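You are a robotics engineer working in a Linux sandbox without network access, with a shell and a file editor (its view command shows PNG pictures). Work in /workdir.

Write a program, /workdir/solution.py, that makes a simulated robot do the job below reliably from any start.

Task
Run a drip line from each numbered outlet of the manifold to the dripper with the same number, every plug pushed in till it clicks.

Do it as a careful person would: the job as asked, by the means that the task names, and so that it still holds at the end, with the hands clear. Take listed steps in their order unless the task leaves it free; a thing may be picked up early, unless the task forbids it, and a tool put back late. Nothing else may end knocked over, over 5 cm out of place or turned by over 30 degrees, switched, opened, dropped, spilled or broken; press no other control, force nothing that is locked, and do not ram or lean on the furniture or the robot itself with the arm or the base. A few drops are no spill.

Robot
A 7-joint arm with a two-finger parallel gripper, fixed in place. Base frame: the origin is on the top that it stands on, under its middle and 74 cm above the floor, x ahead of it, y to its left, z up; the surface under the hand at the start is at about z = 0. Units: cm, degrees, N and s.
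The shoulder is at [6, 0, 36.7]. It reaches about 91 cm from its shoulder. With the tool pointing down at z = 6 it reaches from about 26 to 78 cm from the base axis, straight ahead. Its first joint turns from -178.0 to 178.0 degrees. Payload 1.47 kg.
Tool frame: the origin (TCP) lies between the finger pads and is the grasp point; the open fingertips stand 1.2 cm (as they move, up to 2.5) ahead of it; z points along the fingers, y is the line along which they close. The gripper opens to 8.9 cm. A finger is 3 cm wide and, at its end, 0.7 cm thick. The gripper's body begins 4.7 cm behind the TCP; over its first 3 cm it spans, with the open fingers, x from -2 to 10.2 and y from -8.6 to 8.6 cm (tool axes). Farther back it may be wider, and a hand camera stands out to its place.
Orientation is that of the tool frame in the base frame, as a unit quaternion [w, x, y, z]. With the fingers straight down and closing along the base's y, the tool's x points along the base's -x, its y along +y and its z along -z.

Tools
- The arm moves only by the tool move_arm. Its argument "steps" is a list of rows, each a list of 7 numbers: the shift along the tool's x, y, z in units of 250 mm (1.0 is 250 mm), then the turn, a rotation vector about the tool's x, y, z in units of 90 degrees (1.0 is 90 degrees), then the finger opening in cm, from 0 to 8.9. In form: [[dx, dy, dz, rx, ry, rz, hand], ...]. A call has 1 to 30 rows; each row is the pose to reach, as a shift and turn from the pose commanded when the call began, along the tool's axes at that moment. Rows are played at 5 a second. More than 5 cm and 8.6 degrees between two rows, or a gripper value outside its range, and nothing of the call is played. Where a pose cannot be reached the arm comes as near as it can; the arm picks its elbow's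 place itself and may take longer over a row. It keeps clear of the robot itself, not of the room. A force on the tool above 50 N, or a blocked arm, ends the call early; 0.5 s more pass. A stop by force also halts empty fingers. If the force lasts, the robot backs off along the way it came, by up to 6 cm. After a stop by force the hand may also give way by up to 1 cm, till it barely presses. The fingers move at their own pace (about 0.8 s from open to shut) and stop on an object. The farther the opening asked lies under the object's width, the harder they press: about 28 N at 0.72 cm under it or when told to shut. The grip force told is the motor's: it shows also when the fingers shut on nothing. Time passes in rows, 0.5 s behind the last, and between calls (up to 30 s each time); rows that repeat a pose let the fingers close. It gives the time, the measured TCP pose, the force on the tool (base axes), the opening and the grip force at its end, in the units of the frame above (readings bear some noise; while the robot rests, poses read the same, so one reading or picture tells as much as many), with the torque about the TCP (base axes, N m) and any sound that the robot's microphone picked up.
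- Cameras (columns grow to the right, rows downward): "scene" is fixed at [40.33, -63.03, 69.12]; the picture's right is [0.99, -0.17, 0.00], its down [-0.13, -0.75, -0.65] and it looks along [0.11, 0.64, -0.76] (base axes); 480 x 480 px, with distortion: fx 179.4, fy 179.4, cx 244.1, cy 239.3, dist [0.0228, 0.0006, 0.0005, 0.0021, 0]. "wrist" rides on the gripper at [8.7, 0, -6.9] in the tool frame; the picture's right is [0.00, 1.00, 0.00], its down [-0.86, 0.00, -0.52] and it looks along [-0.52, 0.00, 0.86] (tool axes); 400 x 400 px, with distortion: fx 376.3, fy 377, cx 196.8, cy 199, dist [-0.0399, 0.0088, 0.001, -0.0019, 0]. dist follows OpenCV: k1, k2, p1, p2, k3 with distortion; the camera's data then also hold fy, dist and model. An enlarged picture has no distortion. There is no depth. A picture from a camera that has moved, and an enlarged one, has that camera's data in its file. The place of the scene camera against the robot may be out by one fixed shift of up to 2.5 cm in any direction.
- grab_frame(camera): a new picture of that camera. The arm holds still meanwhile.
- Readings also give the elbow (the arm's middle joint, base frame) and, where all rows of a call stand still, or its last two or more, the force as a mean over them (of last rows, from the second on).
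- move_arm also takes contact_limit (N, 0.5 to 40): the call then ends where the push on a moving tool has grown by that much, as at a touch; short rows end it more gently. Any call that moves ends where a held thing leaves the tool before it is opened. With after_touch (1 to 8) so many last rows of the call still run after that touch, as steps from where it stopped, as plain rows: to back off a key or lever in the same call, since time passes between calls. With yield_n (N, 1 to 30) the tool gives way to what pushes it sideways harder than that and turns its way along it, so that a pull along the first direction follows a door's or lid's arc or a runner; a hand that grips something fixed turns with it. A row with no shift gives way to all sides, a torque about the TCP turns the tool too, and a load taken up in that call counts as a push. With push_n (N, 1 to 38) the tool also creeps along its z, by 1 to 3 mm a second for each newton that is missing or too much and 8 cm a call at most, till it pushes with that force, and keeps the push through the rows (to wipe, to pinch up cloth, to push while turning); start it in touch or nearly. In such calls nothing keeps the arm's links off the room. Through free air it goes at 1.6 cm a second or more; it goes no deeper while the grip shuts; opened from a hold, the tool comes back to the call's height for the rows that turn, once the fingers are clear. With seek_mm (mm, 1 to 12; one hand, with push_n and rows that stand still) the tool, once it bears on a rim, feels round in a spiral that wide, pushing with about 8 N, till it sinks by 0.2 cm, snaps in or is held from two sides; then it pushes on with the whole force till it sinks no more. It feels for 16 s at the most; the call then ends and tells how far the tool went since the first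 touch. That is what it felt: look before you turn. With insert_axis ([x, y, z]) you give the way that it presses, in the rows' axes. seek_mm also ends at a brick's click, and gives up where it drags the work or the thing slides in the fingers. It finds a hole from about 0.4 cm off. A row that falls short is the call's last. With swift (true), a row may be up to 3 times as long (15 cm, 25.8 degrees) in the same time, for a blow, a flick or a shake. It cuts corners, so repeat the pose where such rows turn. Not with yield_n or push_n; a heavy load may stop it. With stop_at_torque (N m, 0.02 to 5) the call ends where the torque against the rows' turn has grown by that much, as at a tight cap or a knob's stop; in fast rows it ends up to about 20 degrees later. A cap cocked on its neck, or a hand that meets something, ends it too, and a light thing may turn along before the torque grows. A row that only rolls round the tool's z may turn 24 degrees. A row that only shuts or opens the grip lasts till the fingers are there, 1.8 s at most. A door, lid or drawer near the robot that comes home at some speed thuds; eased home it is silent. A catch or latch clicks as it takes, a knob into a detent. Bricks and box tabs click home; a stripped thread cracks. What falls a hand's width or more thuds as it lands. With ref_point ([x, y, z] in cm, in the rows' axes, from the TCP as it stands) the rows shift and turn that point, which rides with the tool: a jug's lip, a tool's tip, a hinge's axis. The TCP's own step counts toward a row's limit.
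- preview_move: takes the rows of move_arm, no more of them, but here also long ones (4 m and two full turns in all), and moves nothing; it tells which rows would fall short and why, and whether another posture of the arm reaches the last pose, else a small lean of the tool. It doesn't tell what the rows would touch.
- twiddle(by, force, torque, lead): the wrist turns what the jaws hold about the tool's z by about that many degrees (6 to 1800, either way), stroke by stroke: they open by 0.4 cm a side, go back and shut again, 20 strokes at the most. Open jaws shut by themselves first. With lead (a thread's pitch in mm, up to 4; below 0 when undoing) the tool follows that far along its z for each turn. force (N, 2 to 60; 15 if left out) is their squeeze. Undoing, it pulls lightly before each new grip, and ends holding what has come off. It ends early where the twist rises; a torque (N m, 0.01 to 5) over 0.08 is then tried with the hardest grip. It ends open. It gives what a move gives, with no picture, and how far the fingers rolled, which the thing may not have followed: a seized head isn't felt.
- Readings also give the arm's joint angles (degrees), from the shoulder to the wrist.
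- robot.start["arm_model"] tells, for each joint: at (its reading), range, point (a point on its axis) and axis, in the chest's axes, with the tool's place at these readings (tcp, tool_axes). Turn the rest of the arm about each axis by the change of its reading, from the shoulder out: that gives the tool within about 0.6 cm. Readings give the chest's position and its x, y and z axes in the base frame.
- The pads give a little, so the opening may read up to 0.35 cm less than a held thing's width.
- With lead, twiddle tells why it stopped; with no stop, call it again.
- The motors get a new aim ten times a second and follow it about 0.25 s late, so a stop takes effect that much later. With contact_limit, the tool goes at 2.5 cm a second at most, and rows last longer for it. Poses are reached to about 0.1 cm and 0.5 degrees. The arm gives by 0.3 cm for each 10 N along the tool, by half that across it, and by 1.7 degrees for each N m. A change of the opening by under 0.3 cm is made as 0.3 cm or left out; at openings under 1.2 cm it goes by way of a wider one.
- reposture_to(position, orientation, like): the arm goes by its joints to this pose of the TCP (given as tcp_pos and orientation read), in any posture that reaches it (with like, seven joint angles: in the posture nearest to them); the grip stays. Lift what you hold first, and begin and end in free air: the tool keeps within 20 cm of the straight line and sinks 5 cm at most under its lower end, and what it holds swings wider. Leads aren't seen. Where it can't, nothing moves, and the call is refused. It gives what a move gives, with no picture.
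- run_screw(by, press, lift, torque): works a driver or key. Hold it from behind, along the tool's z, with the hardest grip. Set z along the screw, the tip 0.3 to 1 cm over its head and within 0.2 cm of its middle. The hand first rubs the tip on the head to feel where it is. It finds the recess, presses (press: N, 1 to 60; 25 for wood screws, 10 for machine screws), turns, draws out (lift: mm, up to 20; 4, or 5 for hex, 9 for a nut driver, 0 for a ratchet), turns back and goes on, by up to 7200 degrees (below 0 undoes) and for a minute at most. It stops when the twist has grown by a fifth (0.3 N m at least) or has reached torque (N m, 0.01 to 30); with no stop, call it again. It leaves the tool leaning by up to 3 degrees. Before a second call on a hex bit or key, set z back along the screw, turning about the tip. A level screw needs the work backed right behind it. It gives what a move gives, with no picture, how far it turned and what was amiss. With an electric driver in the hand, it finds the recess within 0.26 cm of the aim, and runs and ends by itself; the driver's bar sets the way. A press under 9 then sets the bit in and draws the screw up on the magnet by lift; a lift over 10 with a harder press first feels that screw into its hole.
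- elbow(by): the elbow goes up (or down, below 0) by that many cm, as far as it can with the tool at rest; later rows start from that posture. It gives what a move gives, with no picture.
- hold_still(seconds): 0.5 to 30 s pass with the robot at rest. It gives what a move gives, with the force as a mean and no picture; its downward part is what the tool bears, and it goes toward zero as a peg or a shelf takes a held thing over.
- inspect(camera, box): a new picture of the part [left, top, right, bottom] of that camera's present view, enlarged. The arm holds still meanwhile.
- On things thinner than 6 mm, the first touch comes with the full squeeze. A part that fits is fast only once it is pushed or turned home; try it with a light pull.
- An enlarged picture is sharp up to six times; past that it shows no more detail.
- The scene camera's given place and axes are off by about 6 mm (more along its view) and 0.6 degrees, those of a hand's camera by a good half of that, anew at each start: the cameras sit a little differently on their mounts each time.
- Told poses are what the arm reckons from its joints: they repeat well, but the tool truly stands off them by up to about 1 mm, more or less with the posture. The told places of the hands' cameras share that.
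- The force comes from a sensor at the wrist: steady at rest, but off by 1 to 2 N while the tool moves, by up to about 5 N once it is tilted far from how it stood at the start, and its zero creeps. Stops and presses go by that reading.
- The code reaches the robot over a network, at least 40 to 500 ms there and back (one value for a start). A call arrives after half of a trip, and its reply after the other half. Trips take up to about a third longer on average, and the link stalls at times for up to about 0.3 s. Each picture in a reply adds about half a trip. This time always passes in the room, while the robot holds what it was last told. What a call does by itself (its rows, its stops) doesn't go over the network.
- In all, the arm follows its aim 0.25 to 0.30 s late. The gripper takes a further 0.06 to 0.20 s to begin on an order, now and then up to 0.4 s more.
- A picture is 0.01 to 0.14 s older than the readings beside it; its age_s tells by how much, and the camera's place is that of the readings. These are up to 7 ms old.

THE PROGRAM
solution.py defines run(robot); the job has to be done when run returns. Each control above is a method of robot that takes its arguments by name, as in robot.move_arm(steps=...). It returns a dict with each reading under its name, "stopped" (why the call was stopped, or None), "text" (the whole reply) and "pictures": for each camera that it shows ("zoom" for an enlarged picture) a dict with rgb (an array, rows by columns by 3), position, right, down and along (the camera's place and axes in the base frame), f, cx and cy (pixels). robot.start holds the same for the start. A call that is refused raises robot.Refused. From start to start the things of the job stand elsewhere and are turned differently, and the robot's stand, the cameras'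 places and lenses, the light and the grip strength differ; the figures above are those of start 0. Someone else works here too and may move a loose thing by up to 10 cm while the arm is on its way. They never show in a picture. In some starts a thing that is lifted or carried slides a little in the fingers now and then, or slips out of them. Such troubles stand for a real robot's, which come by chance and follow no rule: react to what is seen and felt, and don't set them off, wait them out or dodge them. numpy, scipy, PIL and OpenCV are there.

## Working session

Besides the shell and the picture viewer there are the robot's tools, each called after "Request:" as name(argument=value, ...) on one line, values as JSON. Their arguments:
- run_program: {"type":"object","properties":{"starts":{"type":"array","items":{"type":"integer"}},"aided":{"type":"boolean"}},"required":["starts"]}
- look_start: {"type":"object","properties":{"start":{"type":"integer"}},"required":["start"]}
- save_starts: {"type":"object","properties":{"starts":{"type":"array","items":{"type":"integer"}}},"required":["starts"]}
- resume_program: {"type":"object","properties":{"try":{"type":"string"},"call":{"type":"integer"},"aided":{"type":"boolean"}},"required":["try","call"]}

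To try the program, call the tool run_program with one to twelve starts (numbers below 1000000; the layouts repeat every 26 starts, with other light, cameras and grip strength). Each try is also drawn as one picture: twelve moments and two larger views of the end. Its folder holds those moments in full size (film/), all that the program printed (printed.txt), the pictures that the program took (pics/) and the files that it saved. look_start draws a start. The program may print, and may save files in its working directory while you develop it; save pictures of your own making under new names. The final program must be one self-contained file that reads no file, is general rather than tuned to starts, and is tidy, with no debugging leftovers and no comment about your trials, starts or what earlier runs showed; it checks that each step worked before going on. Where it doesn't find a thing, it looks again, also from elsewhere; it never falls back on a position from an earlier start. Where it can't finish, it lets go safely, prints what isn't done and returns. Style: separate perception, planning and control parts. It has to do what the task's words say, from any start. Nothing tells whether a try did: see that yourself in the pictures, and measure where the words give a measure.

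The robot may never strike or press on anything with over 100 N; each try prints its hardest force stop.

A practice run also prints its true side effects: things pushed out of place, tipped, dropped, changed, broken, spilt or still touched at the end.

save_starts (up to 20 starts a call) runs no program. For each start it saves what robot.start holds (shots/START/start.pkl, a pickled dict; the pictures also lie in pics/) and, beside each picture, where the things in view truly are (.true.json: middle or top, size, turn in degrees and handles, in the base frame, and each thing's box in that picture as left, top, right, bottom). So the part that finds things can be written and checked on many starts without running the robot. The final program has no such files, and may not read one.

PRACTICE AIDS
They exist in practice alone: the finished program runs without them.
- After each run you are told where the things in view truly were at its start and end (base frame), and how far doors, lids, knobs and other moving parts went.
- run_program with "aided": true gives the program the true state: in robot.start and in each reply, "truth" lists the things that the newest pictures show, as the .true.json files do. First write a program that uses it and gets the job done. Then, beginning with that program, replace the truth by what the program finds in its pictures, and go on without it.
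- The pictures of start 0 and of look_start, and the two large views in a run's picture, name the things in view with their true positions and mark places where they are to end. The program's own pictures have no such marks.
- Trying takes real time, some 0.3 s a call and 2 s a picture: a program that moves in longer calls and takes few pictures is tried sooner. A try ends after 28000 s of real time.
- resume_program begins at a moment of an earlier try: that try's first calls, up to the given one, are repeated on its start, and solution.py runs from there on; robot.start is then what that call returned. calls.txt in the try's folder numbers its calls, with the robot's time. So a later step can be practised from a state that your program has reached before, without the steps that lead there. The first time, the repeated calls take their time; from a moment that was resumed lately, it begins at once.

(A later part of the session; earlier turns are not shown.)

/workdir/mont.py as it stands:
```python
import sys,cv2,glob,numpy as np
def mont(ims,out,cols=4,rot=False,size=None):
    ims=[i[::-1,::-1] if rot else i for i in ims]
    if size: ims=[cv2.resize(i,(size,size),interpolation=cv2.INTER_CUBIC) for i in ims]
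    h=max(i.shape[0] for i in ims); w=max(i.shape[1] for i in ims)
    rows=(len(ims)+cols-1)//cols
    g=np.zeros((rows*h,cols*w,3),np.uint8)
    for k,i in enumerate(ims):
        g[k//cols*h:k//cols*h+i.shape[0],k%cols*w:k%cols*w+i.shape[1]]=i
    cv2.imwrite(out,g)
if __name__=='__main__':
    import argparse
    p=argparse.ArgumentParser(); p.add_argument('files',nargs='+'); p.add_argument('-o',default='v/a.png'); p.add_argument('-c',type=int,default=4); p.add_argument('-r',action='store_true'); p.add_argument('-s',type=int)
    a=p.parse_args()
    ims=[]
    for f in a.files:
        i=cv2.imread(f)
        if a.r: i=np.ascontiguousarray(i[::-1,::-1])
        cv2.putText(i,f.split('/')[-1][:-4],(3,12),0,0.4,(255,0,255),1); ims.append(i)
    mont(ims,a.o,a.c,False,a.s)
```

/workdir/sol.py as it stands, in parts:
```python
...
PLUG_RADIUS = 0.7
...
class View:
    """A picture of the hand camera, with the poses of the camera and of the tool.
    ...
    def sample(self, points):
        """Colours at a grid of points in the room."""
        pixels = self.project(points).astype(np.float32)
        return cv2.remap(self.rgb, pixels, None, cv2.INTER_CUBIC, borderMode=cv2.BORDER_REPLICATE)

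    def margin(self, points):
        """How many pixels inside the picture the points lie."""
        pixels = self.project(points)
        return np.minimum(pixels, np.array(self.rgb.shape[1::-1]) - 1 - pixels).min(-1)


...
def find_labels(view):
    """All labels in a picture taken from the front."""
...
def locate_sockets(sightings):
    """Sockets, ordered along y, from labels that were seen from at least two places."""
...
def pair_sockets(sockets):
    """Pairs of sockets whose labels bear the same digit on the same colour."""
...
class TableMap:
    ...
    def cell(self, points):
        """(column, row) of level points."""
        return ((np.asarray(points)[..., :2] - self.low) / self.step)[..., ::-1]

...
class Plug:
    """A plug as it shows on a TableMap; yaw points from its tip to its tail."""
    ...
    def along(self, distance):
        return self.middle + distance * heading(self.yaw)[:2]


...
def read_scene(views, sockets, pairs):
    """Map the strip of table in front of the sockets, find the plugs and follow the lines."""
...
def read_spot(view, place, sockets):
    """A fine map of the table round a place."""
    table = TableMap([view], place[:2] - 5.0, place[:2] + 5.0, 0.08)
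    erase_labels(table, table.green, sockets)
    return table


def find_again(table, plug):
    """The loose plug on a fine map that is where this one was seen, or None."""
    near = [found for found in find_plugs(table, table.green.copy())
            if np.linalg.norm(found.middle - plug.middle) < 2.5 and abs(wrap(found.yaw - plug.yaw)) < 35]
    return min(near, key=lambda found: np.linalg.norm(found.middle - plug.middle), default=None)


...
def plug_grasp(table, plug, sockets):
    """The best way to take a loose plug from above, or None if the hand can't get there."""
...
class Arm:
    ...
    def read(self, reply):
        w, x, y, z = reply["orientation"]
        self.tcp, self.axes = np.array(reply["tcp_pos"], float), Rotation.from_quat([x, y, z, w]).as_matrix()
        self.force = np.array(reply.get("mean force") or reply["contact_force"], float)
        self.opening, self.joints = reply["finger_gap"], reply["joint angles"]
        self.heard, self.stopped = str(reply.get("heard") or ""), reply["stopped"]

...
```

View /workdir/runs/015_start4/film.png

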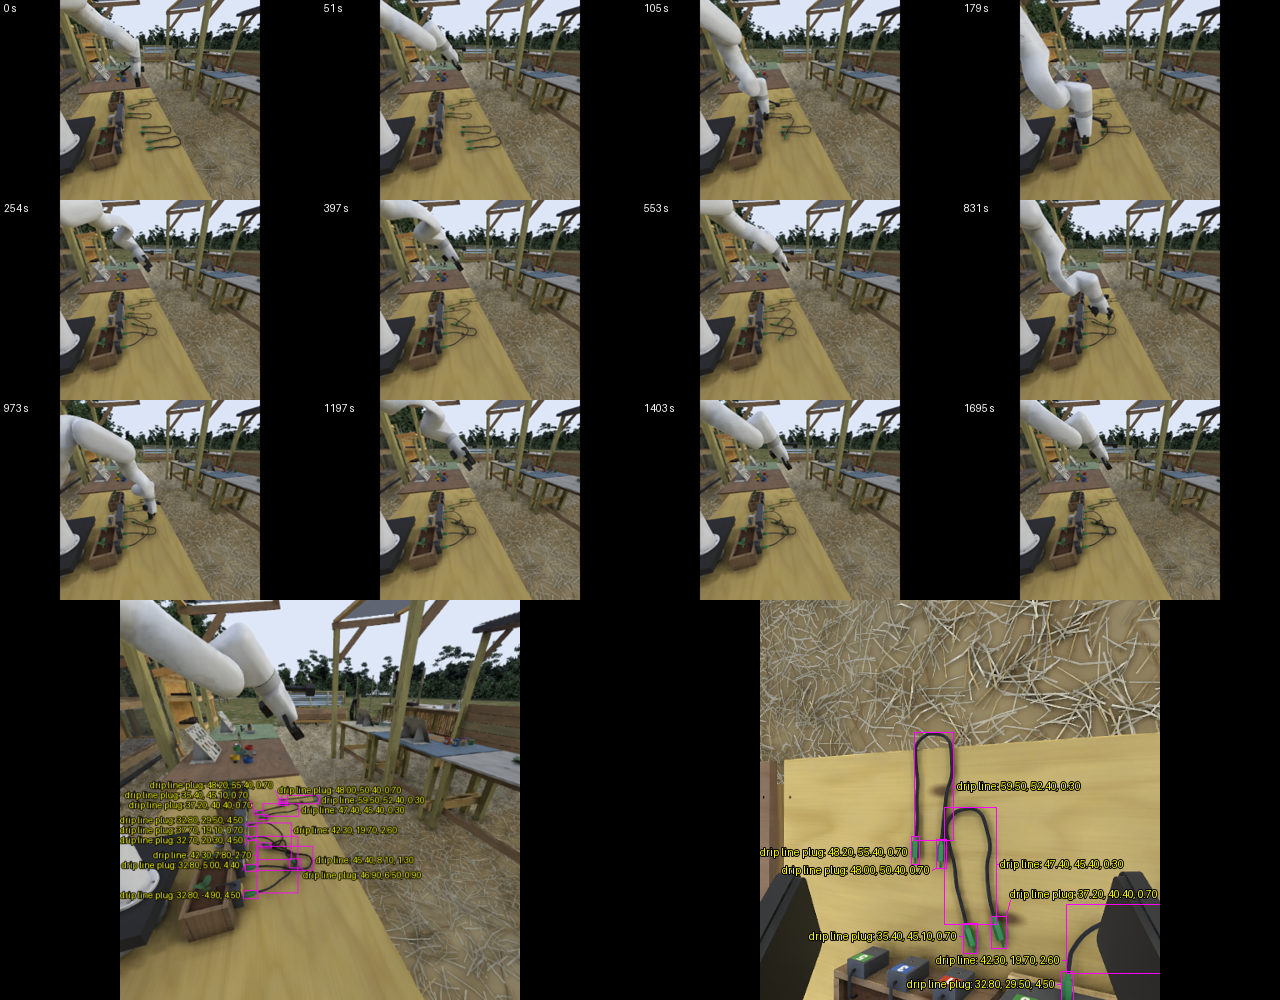

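```bash
cd /workdir && cat > rp.py <<'EOF'
import pickle, sys, numpy as np, cv2
import sol
from sol import *
from mont import mont
np.set_printoptions(precision=2, suppress=True, linewidth=200)
class Log:
    def __init__(s, d):
        s.d = d; s.log = pickle.load(open(f'runs/{d}/log.pkl', 'rb'))
        import re
        T = open(f'runs/{d}/out.txt').read()
        m = re.findall(r'\[(\d+)\] mount_from_fingers \[(.*)\]', T)
        s.mount = np.array([float(x) for x in m[-1][1].split()]) if m else np.zeros(3)
        n = int(re.findall(r'\[(\d+)\] locate_sockets', T)[-1])
        pics = [r['pictures']['wrist'] for name, kw, r in s.log[1:n + 1] if name == 'grab_frame']
        so = locate_sockets([l for p in pics for l in find_labels(View(p, s.mount))])
        s.pairs = pair_sockets(so); s.sockets = [k for p in s.pairs for k in p]
    def view(s, i):
        p = s.log[i][2]['pictures']; return View(p.get('zoom') or p['wrist'], s.mount)
    def pics(s, upto, n):
        return [i for i in range(1, upto + 1) if s.log[i][0] in ('grab_frame', 'inspect')][-n:]
    def truth(s, upto, n=3):
        out = {}
        for i in s.pics(upto, n):
            for t in s.log[i][2].get('truth', []):
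                if 'plug' in t['name']: out[tuple(np.round(t['middle'], 0))] = t
        return list(out.values())
    def set_filled(s, upto):
        tr = s.truth(upto)
        for k in s.sockets:
            k.filled = k.clicked = any(np.linalg.norm(np.array(t['middle']) - k.out(1.1)) < 0.9 for t in tr)
    def scene(s, upto, n=3):
        s.set_filled(upto)
        s.views = [s.view(i) for i in s.pics(upto, n)]
        return read_scene(s.views, s.sockets, s.pairs)
def ortho(table, views):
    x = table.low[0] + np.arange(table.green.shape[0]) * table.step; y = table.low[1] + np.arange(table.green.shape[1]) * table.step
    grid = np.stack(np.broadcast_arrays(x[:, None], y[None, :], PLUG_RADIUS), -1)
    m = np.array([v.margin(grid) for v in views]); im = np.array([v.sample(grid) for v in views])
    return np.clip(np.take_along_axis(im, m.argmax(0)[None, ..., None], 0)[0] * (m.max(0) > 0)[..., None], 0, 255).astype(np.uint8).copy()
def layers(table):
    return (np.clip(np.stack([1 - table.tube - table.green, 1 - table.tube, 1 - table.tube - table.green], -1), 0, 1) * (0.6 + 0.4 * table.open[..., None]) * 255).astype(np.uint8).copy()
def draw(table, im, plugs=(), lines=()):
    c = lambda p: tuple(np.rint(table.cell(p)).astype(int).tolist())
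    cols = [(255, 0, 0), (0, 0, 255), (255, 0, 255), (255, 128, 0), (0, 200, 200), (128, 0, 255)]
    for l, col in zip(lines, cols): cv2.polylines(im, [np.rint(table.cell(l.path)).astype(np.int32)], False, col, 1)
    for p in plugs: cv2.line(im, c(p.along(-2.3)), c(p.along(2.3)), (255, 0, 0), 1); cv2.circle(im, c(p.along(2.3)), 2, (255, 0, 0), -1)
    return im
def show(L, sc, out=None):
    im = np.vstack([ortho(sc.table, L.views), draw(sc.table, layers(sc.table), sc.plugs, sc.lines)])
    if out: cv2.imwrite(out, im[..., ::-1])
    return im
if __name__ == '__main__':
    L = Log(sys.argv[1]); ims = []
    for a in sys.argv[2:]:
        sc = L.scene(int(a)); ims.append(show(L, sc))
        print(a, [(p.middle.round(1).tolist(), round(p.yaw), round(p.cover, 2), p.socket is not None) for p in sc.plugs], [round(l.cost, 1) for l in sc.lines])
    cv2.imwrite('v/sc.png', np.hstack(ims)[..., ::-1])
EOF
python3 -c "
import pickle
l=pickle.load(open('runs/015_start4/log.pkl','rb'))
print(l[46][2]['truth'][:3])
"; python3 rp.py 015_start4 149 155
```

```text
[{'name': 'drip line', 'centre': [57.6, -5.2, 0.3], 'corners': [[48.1, -6.9, 0.7], [64.5, -8.2, 0.3], [64.6, -2.9, 0.3], [48.6, -1.9, 0.7]], 'top_z': 0.7}, {'name': 'drip line plug', 'centre': [46.0, -6.7, 0.7], 'size': [1.2, 1.4, 4.6], 'yaw': 85.0, 'tilt': 90, 'foot_top_z': [0.0, 1.4]}, {'name': 'drip line plug', 'centre': [46.5, -1.7, 0.7], 'size': [1.2, 1.4, 4.6], 'yaw': 85.0, 'tilt': 90, 'foot_top_z': [0.0, 1.4]}]Traceback (most recent call last):
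  File "/workdir/rp.py", line 55, in <module>
    sc = L.scene(int(a)); ims.append(show(L, sc))
  File "/workdir/rp.py", line 32, in scene
    s.set_filled(upto)
    ~~~~~~~~~~~~^^^^^^
  File "/workdir/rp.py", line 28, in set_filled
    tr = s.truth(upto)
  File "/workdir/rp.py", line 25, in truth
    if 'plug' in t['name']: out[tuple(np.round(t['middle'], 0))] = t
                                               ~^^^^^^^^^^
KeyError: 'middle'
```

View /workdir/v/sc.png

```text
The path /workdir/v/sc.png does not exist. Please provide a valid path.
```

```bash
cd /workdir && sed -i "s/t\['middle'\]/t['centre']/g" rp.py && python3 rp.py 015_start4 149 155
```

```text
149 [([31.5, -7.6], 5, 0.71, True), ([31.2, 19.9], 1, 0.92, True), ([35.5, 45.4], 21, 0.97, False), ([48.1, 50.7], -3, 0.94, False), ([37.2, 40.7], 20, 0.92, False), ([33.9, 27.9], -20, 0.92, False), ([48.3, 55.7], -3, 0.91, False), ([38.0, 17.4], -35, 0.9, False), ([35.7, 32.6], -20, 0.89, False)] [2.3, 3.9, 4.4, 4.0]
155 [([48.0, 50.7], -3, 0.93, False), ([37.2, 40.6], 20, 0.93, False), ([48.2, 55.6], -3, 0.9, False), ([35.6, 32.5], -19, 0.89, False), ([35.4, 45.3], 20, 0.89, False), ([34.6, 27.6], -21, 0.54, False)] [4.4, 3.8, 2.9]
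```

View /workdir/v/sc.png

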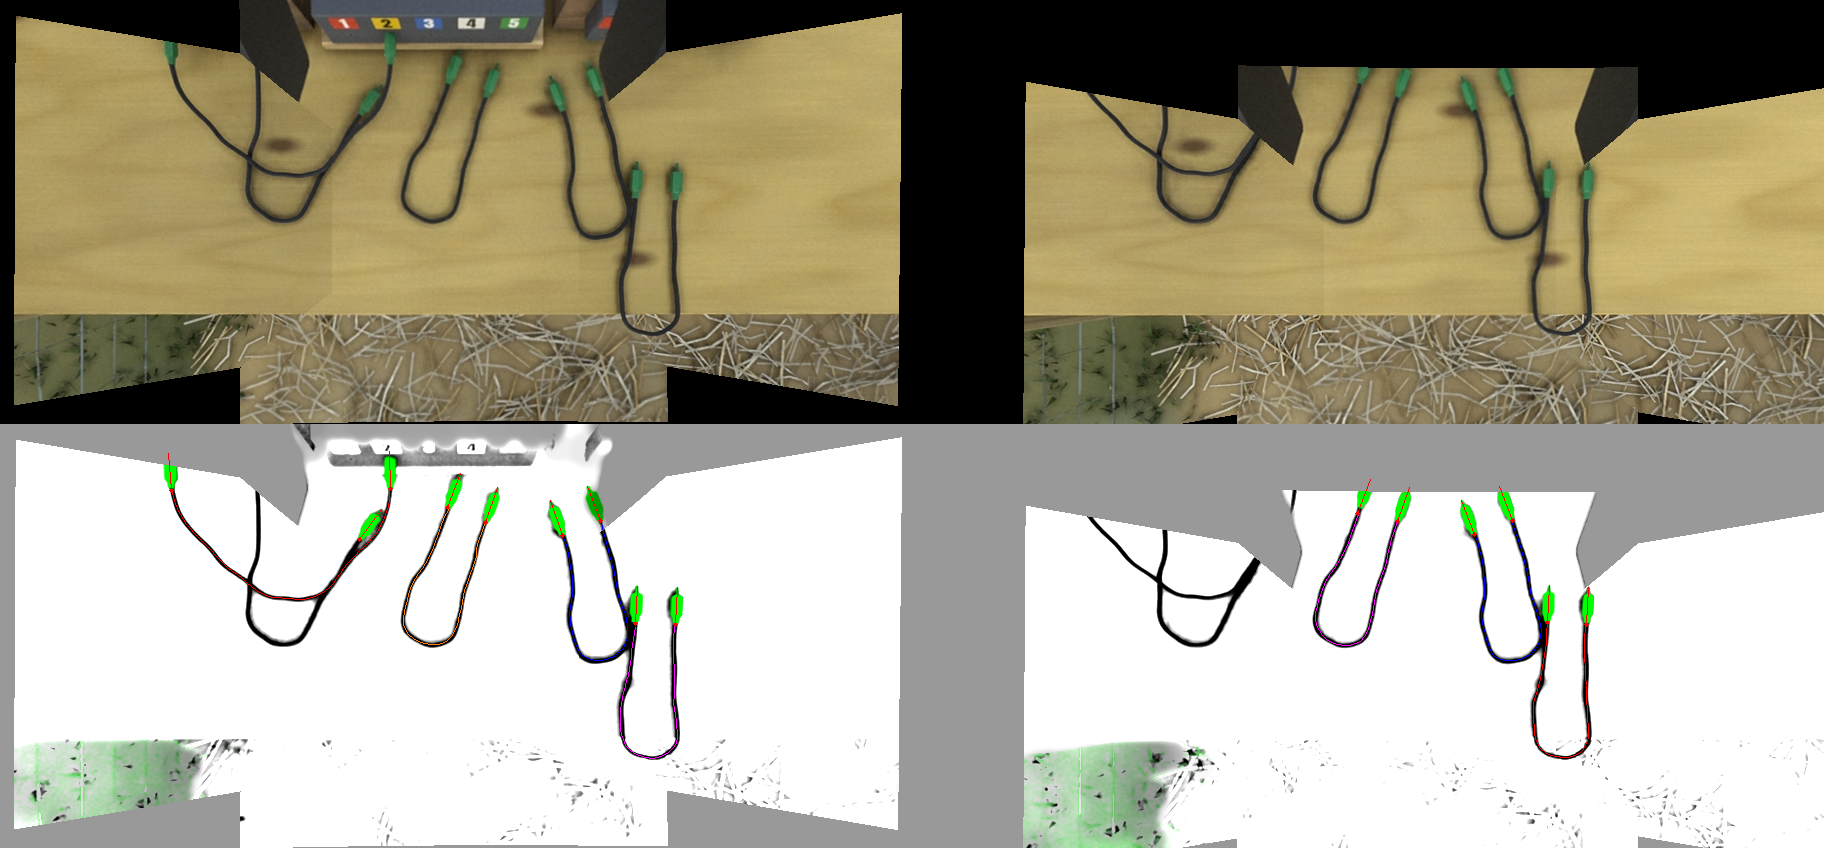

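```bash
cd /workdir && cat > t1.py <<'EOF'
from rp import *
L=Log('015_start1'); ims=[]
for i,pl in ((61,(42.46,-40.79,-44)),(97,(42.41,-36.17,-55)),(152,(44.5,-36.73,-59))):
    L.set_filled(i)
    v=L.view(i); t=read_spot(v,np.array(pl[:2]),L.sockets); p=find_again(t,Plug(np.array(pl[:2]),pl[2]))
    print(plug_grasp(t,p,L.sockets))
    ims+= [cv2.resize(ortho(t,[v]),(400,400)), cv2.resize(draw(t,layers(t),[p]),(400,400))]
L=Log('015_start9')
for i in (37,38,80):
    if L.log[i][0]=='inspect': ims.append(L.view(i).rgb.astype(np.uint8))
L=Log('015_start14')
for i in (155,206): ims.append(L.view(i).rgb.astype(np.uint8))
L=Log('015_start4')
for i in (96,312): ims.append(L.view(i).rgb.astype(np.uint8))
mont(ims,'v/a.png',4)
EOF
cat mont.py; python3 t1.py
```

```text
import sys,cv2,glob,numpy as np
def mont(ims,out,cols=4,rot=False,size=None):
    ims=[i[::-1,::-1] if rot else i for i in ims]
    if size: ims=[cv2.resize(i,(size,size),interpolation=cv2.INTER_CUBIC) for i in ims]
    h=max(i.shape[0] for i in ims); w=max(i.shape[1] for i in ims)
    rows=(len(ims)+cols-1)//cols
    g=np.zeros((rows*h,cols*w,3),np.uint8)
    for k,i in enumerate(ims):
        g[k//cols*h:k//cols*h+i.shape[0],k%cols*w:k%cols*w+i.shape[1]]=i
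    cv2.imwrite(out,g)
if __name__=='__main__':
    import argparse
    p=argparse.ArgumentParser(); p.add_argument('files',nargs='+'); p.add_argument('-o',default='v/a.png'); p.add_argument('-c',type=int,default=4); p.add_argument('-r',action='store_true'); p.add_argument('-s',type=int)
    a=p.parse_args()
    ims=[]
    for f in a.files:
        i=cv2.imread(f)
        if a.r: i=np.ascontiguousarray(i[::-1,::-1])
        cv2.putText(i,f.split('/')[-1][:-4],(3,12),0,0.4,(255,0,255),1); ims.append(i)
    mont(ims,a.o,a.c,False,a.s)
Grasp(tcp=array([ 43.18, -41.5 ,   2.7 ]), axes=array([[ 0.72, -0.7 ,  0.  ],
       [-0.7 , -0.72,  0.  ],
       [ 0.  ,  0.  , -1.  ]]), gap=2.3, blocked=0.13000000000000003, hold=Hold(middle=array([-1.,  0.,  2.]), axis=array([1., 0., 0.])))
Grasp(tcp=array([ 42.87, -36.83,   2.7 ]), axes=array([[ 0.58, -0.82,  0.  ],
       [-0.82, -0.58,  0.  ],
       [ 0.  ,  0.  , -1.  ]]), gap=1.9, blocked=0.6100000000000001, hold=Hold(middle=array([-0.8,  0. ,  2. ]), axis=array([1., 0., 0.])))
Grasp(tcp=array([ 45.02, -37.6 ,   2.7 ]), axes=array([[ 0.52, -0.86,  0.  ],
       [-0.86, -0.52,  0.  ],
       [ 0.  ,  0.  , -1.  ]]), gap=1.9, blocked=1.2700000000000002, hold=Hold(middle=array([-1.,  0.,  2.]), axis=array([1., 0., 0.])))
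```

View /workdir/v/a.png

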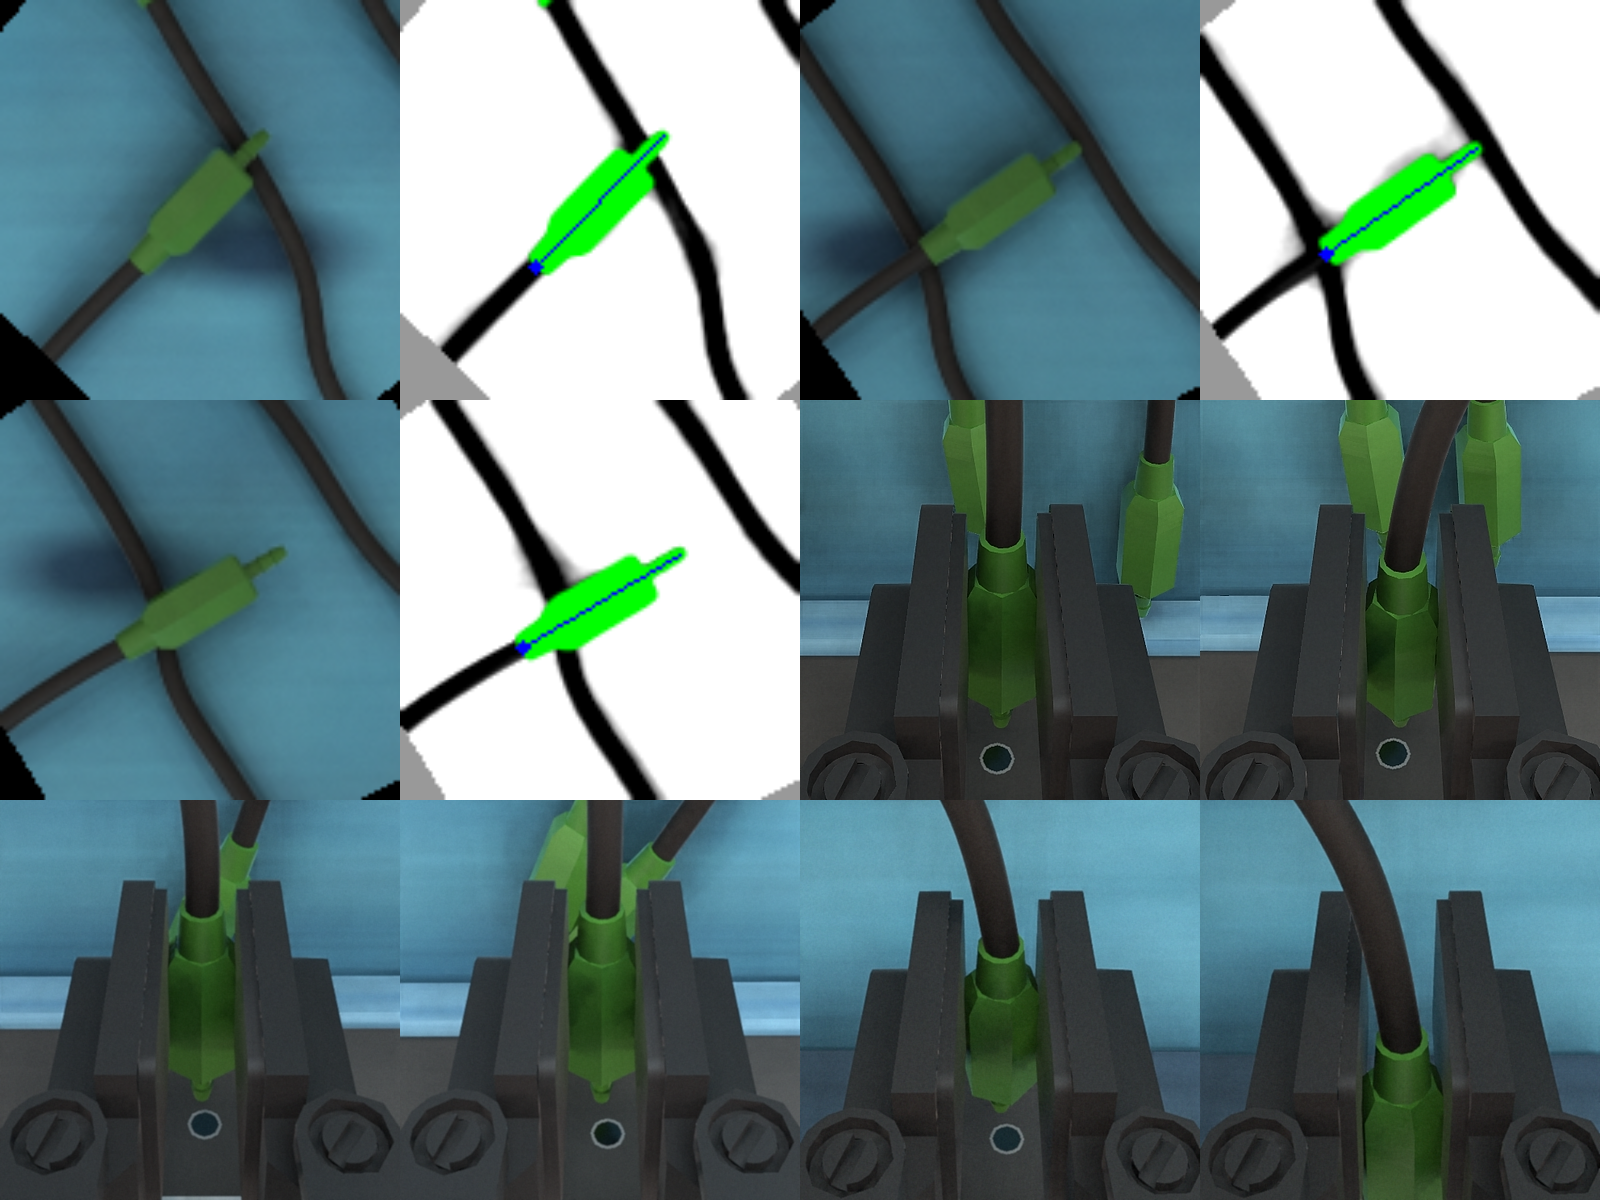

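```bash
cd /workdir && sed -i 's/cv2.imwrite(out,g)/cv2.imwrite(out,g[...,::-1])/; s/i=cv2.imread(f)/i=np.ascontiguousarray(cv2.imread(f)[...,::-1])/' mont.py && cat > t2.py <<'EOF'
from rp import *
L=Log('015_start1')
for i,(n,kw,r) in enumerate(L.log):
    if 'joint angles' in r and (i<62 or i>140) and (n!='move_arm' or len(kw['steps'])>4): print(i,n,r['time_s'],r['tcp_pos'],r['joint angles'],r['elbow'])
print(L.log[0][2]['arm_model'])
for d in ('015_start4','015_start9','015_start14'):
    L=Log(d); J=np.array([r['joint angles'] for n,kw,r in L.log[2:] if 'joint angles' in r]); E=np.array([r['elbow'] for n,kw,r in L.log[2:] if 'joint angles' in r])
    print(d,J.min(0),J.max(0),E[:,2].min(),sum(n=='reposture_to' for n,_,_ in L.log))
EOF
python3 t2.py
```

```text
0 start 0.0 [44.95, -20.17, 32.09] [-33.7, -5.4, 6.2, 124.0, 0.7, 61.4, 152.0] [8.3, -0.9, 66.41]
1 reposture_to 3.8 [48.68, 6.04, 37.5] [0.0, -6.0, 7.5, 114.8, 1.2, 74.8, 7.1] [8.12, 0.72, 66.39]
2 move_arm 5.7 [43.58, 6.01, 23.07] [0.4, 2.8, 7.6, 128.6, 2.0, 64.5, 7.0] [12.59, 0.7, 65.7]
8 move_arm 13.8 [43.67, -6.0, 23.17] [-7.4, 2.8, -0.5, 128.3, -2.3, 64.7, -6.7] [12.6, -0.89, 65.69]
18 move_arm 26.0 [40.92, -58.47, 23.12] [-48.1, 48.1, -10.2, 64.3, -9.2, 67.2, -91.2] [22.2, -19.39, 52.4]
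20 move_arm 30.3 [52.08, -19.52, 34.4] [-31.2, -10.8, 5.3, 136.2, 29.8, 29.1, -48.8] [5.99, 0.59, 66.48]
26 move_arm 37.5 [47.95, -11.93, 40.84] [-31.7, -19.9, -1.2, 133.2, 45.5, 60.7, -45.9] [1.7, 2.63, 66.0]
28 move_arm 39.9 [47.79, -16.93, 39.49] [-35.1, -24.5, 7.8, 139.8, 27.7, 39.3, -44.6] [0.31, 4.9, 65.49]
30 move_arm 42.3 [47.84, -22.04, 40.81] [-48.6, -27.5, 22.2, 146.4, 3.2, 18.5, -36.0] [1.4, 8.19, 64.88]
32 move_arm 49.4 [35.87, -44.1, 13.75] [-57.0, 23.7, -0.5, 123.8, 31.4, 23.6, -73.0] [15.01, -13.9, 61.39]
34 move_arm 52.1 [43.25, -45.63, 9.0] [-40.6, 42.5, -11.6, 98.1, 12.1, 40.6, -46.0] [23.21, -16.2, 54.81]
35 move_arm 55.8 [43.2, -45.5, 2.72] [-41.9, 50.5, -9.7, 96.2, 13.3, 34.6, -47.2] [24.7, -18.0, 51.4]
37 move_arm 66.3 [36.28, -49.98, 6.52] [-51.0, 44.6, -8.7, 99.1, 10.3, 37.1, -65.5] [20.7, -19.41, 53.9]
39 move_arm 68.8 [35.49, -50.02, 6.5] [-51.7, 44.1, -8.6, 100.1, 10.2, 36.6, -66.7] [20.32, -19.4, 54.09]
54 move_arm 91.7 [47.65, -11.85, 40.93] [-36.8, -20.7, 3.0, 133.8, 47.5, 61.9, -47.3] [1.81, 3.5, 66.0]
56 move_arm 94.0 [47.86, -17.0, 39.53] [-39.9, -24.5, 12.1, 139.1, 29.7, 40.4, -46.1] [1.0, 5.59, 65.51]
58 move_arm 96.5 [47.92, -22.09, 40.85] [-53.2, -28.4, 27.0, 146.4, 9.8, 18.3, -41.0] [2.0, 9.3, 64.7]
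60 move_arm 103.0 [37.84, -36.45, 13.65] [-78.8, 18.6, 25.3, 138.8, -29.0, 8.9, 16.1] [10.89, -13.1, 63.0]
143 move_arm 273.4 [51.31, -49.02, 10.99] [-74.0, 64.9, 45.6, 68.6, -45.8, 64.4, -4.6] [17.3, -26.0, 45.78]
144 move_arm 276.9 [47.83, -11.84, 40.73] [-135.9, 52.8, 118.6, 136.4, -16.2, 47.3, 0.4] [-6.5, -18.51, 56.39]
146 move_arm 279.3 [47.89, -16.97, 39.47] [-145.6, 42.4, 126.7, 138.6, -34.4, 42.3, 1.1] [-6.02, -13.29, 60.5]
147 reposture_to 284.6 [47.84, -17.01, 39.51] [-22.7, -24.2, -3.4, 140.1, 19.4, 37.4, -38.6] [-0.81, 2.49, 65.58]
149 move_arm 287.0 [47.89, -22.05, 40.86] [-39.5, -26.2, 12.6, 146.3, -9.0, 18.6, -26.9] [0.29, 6.19, 65.29]
151 move_arm 293.8 [41.17, -31.72, 13.7] [-72.5, 17.5, 26.4, 138.2, -49.9, 13.8, 57.7] [12.18, -12.02, 63.19]
155 move_arm 298.9 [47.34, -41.51, 8.99] [-73.5, 47.6, 33.1, 97.7, -34.4, 45.3, 28.9] [15.69, -22.8, 53.19]
156 move_arm 302.6 [47.41, -41.46, 2.61] [-69.8, 55.0, 28.1, 95.2, -37.1, 39.5, 30.4] [17.48, -24.2, 49.7]
161 move_arm 312.9 [50.64, -46.63, 11.0] [-68.2, 54.6, 31.3, 79.4, -31.6, 54.5, 23.6] [18.29, -23.61, 49.99]
162 move_arm 316.2 [48.0, -11.87, 40.93] [-143.8, 42.9, 123.4, 136.5, -0.5, 45.6, -11.1] [-5.79, -14.11, 60.09]
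164 move_arm 318.6 [47.91, -16.94, 39.39] [-156.9, 34.8, 135.1, 140.2, -20.4, 37.3, -9.4] [-5.13, -8.77, 62.92]
{'at': [-33.74, -5.4, 6.15, 124.0, 0.65, 61.36, 152.04], 'range': [[-175.0, 175.0], [-116.0, 118.0], [-175.0, 175.0], [-3.0, 181.0], [-175.0, 175.0], [-95.0, 178.0], [-175.0, 175.0]], 'point': [[6.0, 0.0, 0.0], [6.0, 0.0, 0.0], [3.71, 1.53, 29.17], [8.34, -0.89, 29.66], [38.22, -16.63, 20.06], [38.22, -16.63, 20.06], [44.94, -20.19, 10.36]], 'axis': [[0.0, 0.0, 1.0], [0.5555, 0.8315, 0.0], [-0.0783, 0.0523, 0.9956], [0.4636, 0.886, -0.0101], [0.7755, -0.4112, -0.4791], [0.4684, 0.8835, -0.0001], [0.0001, -0.0002, -1.0]], 'slides': [False, False, False, False, False, False, False], 'tcp': [44.94, -20.2, -4.62], 'tool_axes': [[-1.0, -0.0005, -0.0001], [-0.0005, 1.0, -0.0002], [0.0001, -0.0002, -1.0]]}
015_start4 [ -28.6  -53.  -151.1   63.5  -78.4   -1.3  -98.6] [171.   49.4  62.  178.   79.2  79.1 125.3] 51.51 19
015_start9 [ -18.4  -10.3  -89.2   35.9  -98.9    2.6 -175.5] [130.4  99.4 112.1 169.4  46.9 124.1 133.9] 31.6 24
015_start14 [-170.7  -57.5 -154.7   63.8  -84.4   -2.5 -144.4] [123.3  61.3 138.3 180.8  91.3  87.5 113.7] 47.81 22
```

```bash
cd /workdir && ls runs/015_start4 runs/015_start4/film | head -40; tail -3 runs/015_start4/calls.txt; cat runs/015_start4/printed.txt; du -sh runs; df -h . | tail -1
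python3 - <<'EOF'
import pickle
l=pickle.load(open('/workdir/runs/015_start4/log.pkl','rb'))
for i in (66,67,68,278,338): print(i,l[i][2]['text'][:900],'\n')
EOF
```

```text
runs/015_start4:
calls.txt
film
film.png
log.pkl
out.txt
pics
printed.txt
solution.py

runs/015_start4/film:
00_0s.png
01_51s.png
02_105s.png
03_179s.png
04_254s.png
05_397s.png
06_553s.png
07_831s.png
08_973s.png
09_1197s.png
10_1403s.png
11_1695s.png
949 1693.1 s grab_frame
950 1694.8 s move_arm
951 1694.9 s inspect
done 1 setbacks 30 drags 10 
1.3G	runs
/dev/vda        252G  2.7G   79G   4% /
66 time_s: 102.3
tcp_pos: [33.79, 20.44, 6.56]
orientation: [0.0, 1.0, 0.001, 0.003]
contact_force: [18.4, -1.1, -3.2]
mean force: [18.36, -1.13, -3.33]
moment: [-0.05, -0.42, 0.04]
finger_gap: 1.2
finger_force: 26.8
joint angles: [41.7, 15.7, -4.1, 153.8, 5.1, 10.2, 32.7]
elbow: [16.0, 8.4, 63.48]
joints allow a turn about the tool's z of: [190.0, -260.0]
chest position: [0.0, 0.01, 36.69]
chest axes: [[1.0, 0.0, 0.0], [0.0, 1.0, 0.0], [0.0, 0.0, 1.0]]
heard: snap 

67 time_s: 103.6
tcp_pos: [33.8, 20.45, 6.55]
orientation: [0.003, 1.0, 0.0, 0.001]
contact_force: [4.9, -0.8, -4.0]
moment: [-0.07, -0.17, 0.03]
finger_gap: 1.2
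finger_force: 27.6
joint angles: [42.0, 15.8, -4.4, 153.5, 4.7, 10.9, 33.2]
elbow: [16.0, 8.4, 63.48]
joints allow a turn about the tool's z of: [190.0, -260.0]
chest position: [0.0, 0.01, 36.69]
chest axes: [[1.0, 0.0, 0.0], [0.0, 1.0, 0.0], [0.0, 0.0, 1.0]] 

68 time_s: 105.3
tcp_pos: [33.8, 20.45, 6.54]
orientation: [0.004, 1.0, 0.0, 0.001]
contact_force: [0.2, 0.3, 0.2]
mean force: [0.24, 0.26, 0.15]
moment: [-0.05, 0.04, 0.0]
finger_gap: 2.13
finger_force: 0.0
joint angles: [42.0, 15.9, -4.4, 153.5, 4.6, 10.9, 33.2]
elbow: [16.0, 8.4, 63.48]
joints allow a turn about the tool's z of: [190.0, -260.0]
chest position: [0.0, 0.01, 36.69]
chest axes: [[1.0, 0.0, 0.0], [0.0, 1.0, 0.0], [0.0, 0.0, 1.0]] 

278 time_s: 468.5
tcp_pos: [34.92, -4.98, 6.85]
orientation: [0.004, 1.0, -0.003, 0.011]
contact_force: [0.1, 0.6, -0.9]
mean force: [-2.58, 0.15, -1.21]
moment: [-0.04, 0.04, 0.02]
finger_gap: 1.32
finger_force: 27.8
joint angles: [5.5, 10.2, -10.1, 164.2, 18.0, 4.6, -22.1]
elbow: [16.29, 0.09, 64.6]
joints allow a turn about the tool's z of: [240.0, -220.0]
chest position: [0.0, 0.01, 36.69]
chest axes: [[1.0, 0.0, 0.0], [0.0, 1.0, 0.0], [0.0, 0.0, 1.0]]
heard: pop 

338 time_s: 579.0
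tcp_pos: [42.29, 18.09, 3.07]
orientation: [-0.005, 0.889, 0.459, -0.001]
contact_force: [-1.8, 0.3, 3.1]
moment: [0.02, 0.08, 0.05]
finger_gap: 2.37
finger_force: 0.5
joint angles: [155.2, -41.9, -137.1, 134.1, -65.7, 29.3, 18.1]
elbow: [27.81, -6.2, 56.01]
joints allow a turn about the tool's z of: [170.0, -200.0]
chest position: [0.0, 0.01, 36.69]
chest axes: [[1.0, 0.0, 0.0], [0.0, 1.0, 0.0], [0.0, 0.0, 1.0]]
stopped in row 14: the force on the tool changed by as much as was asked; the commanded pose now lies on the row's line, as far along as the tool got 
```

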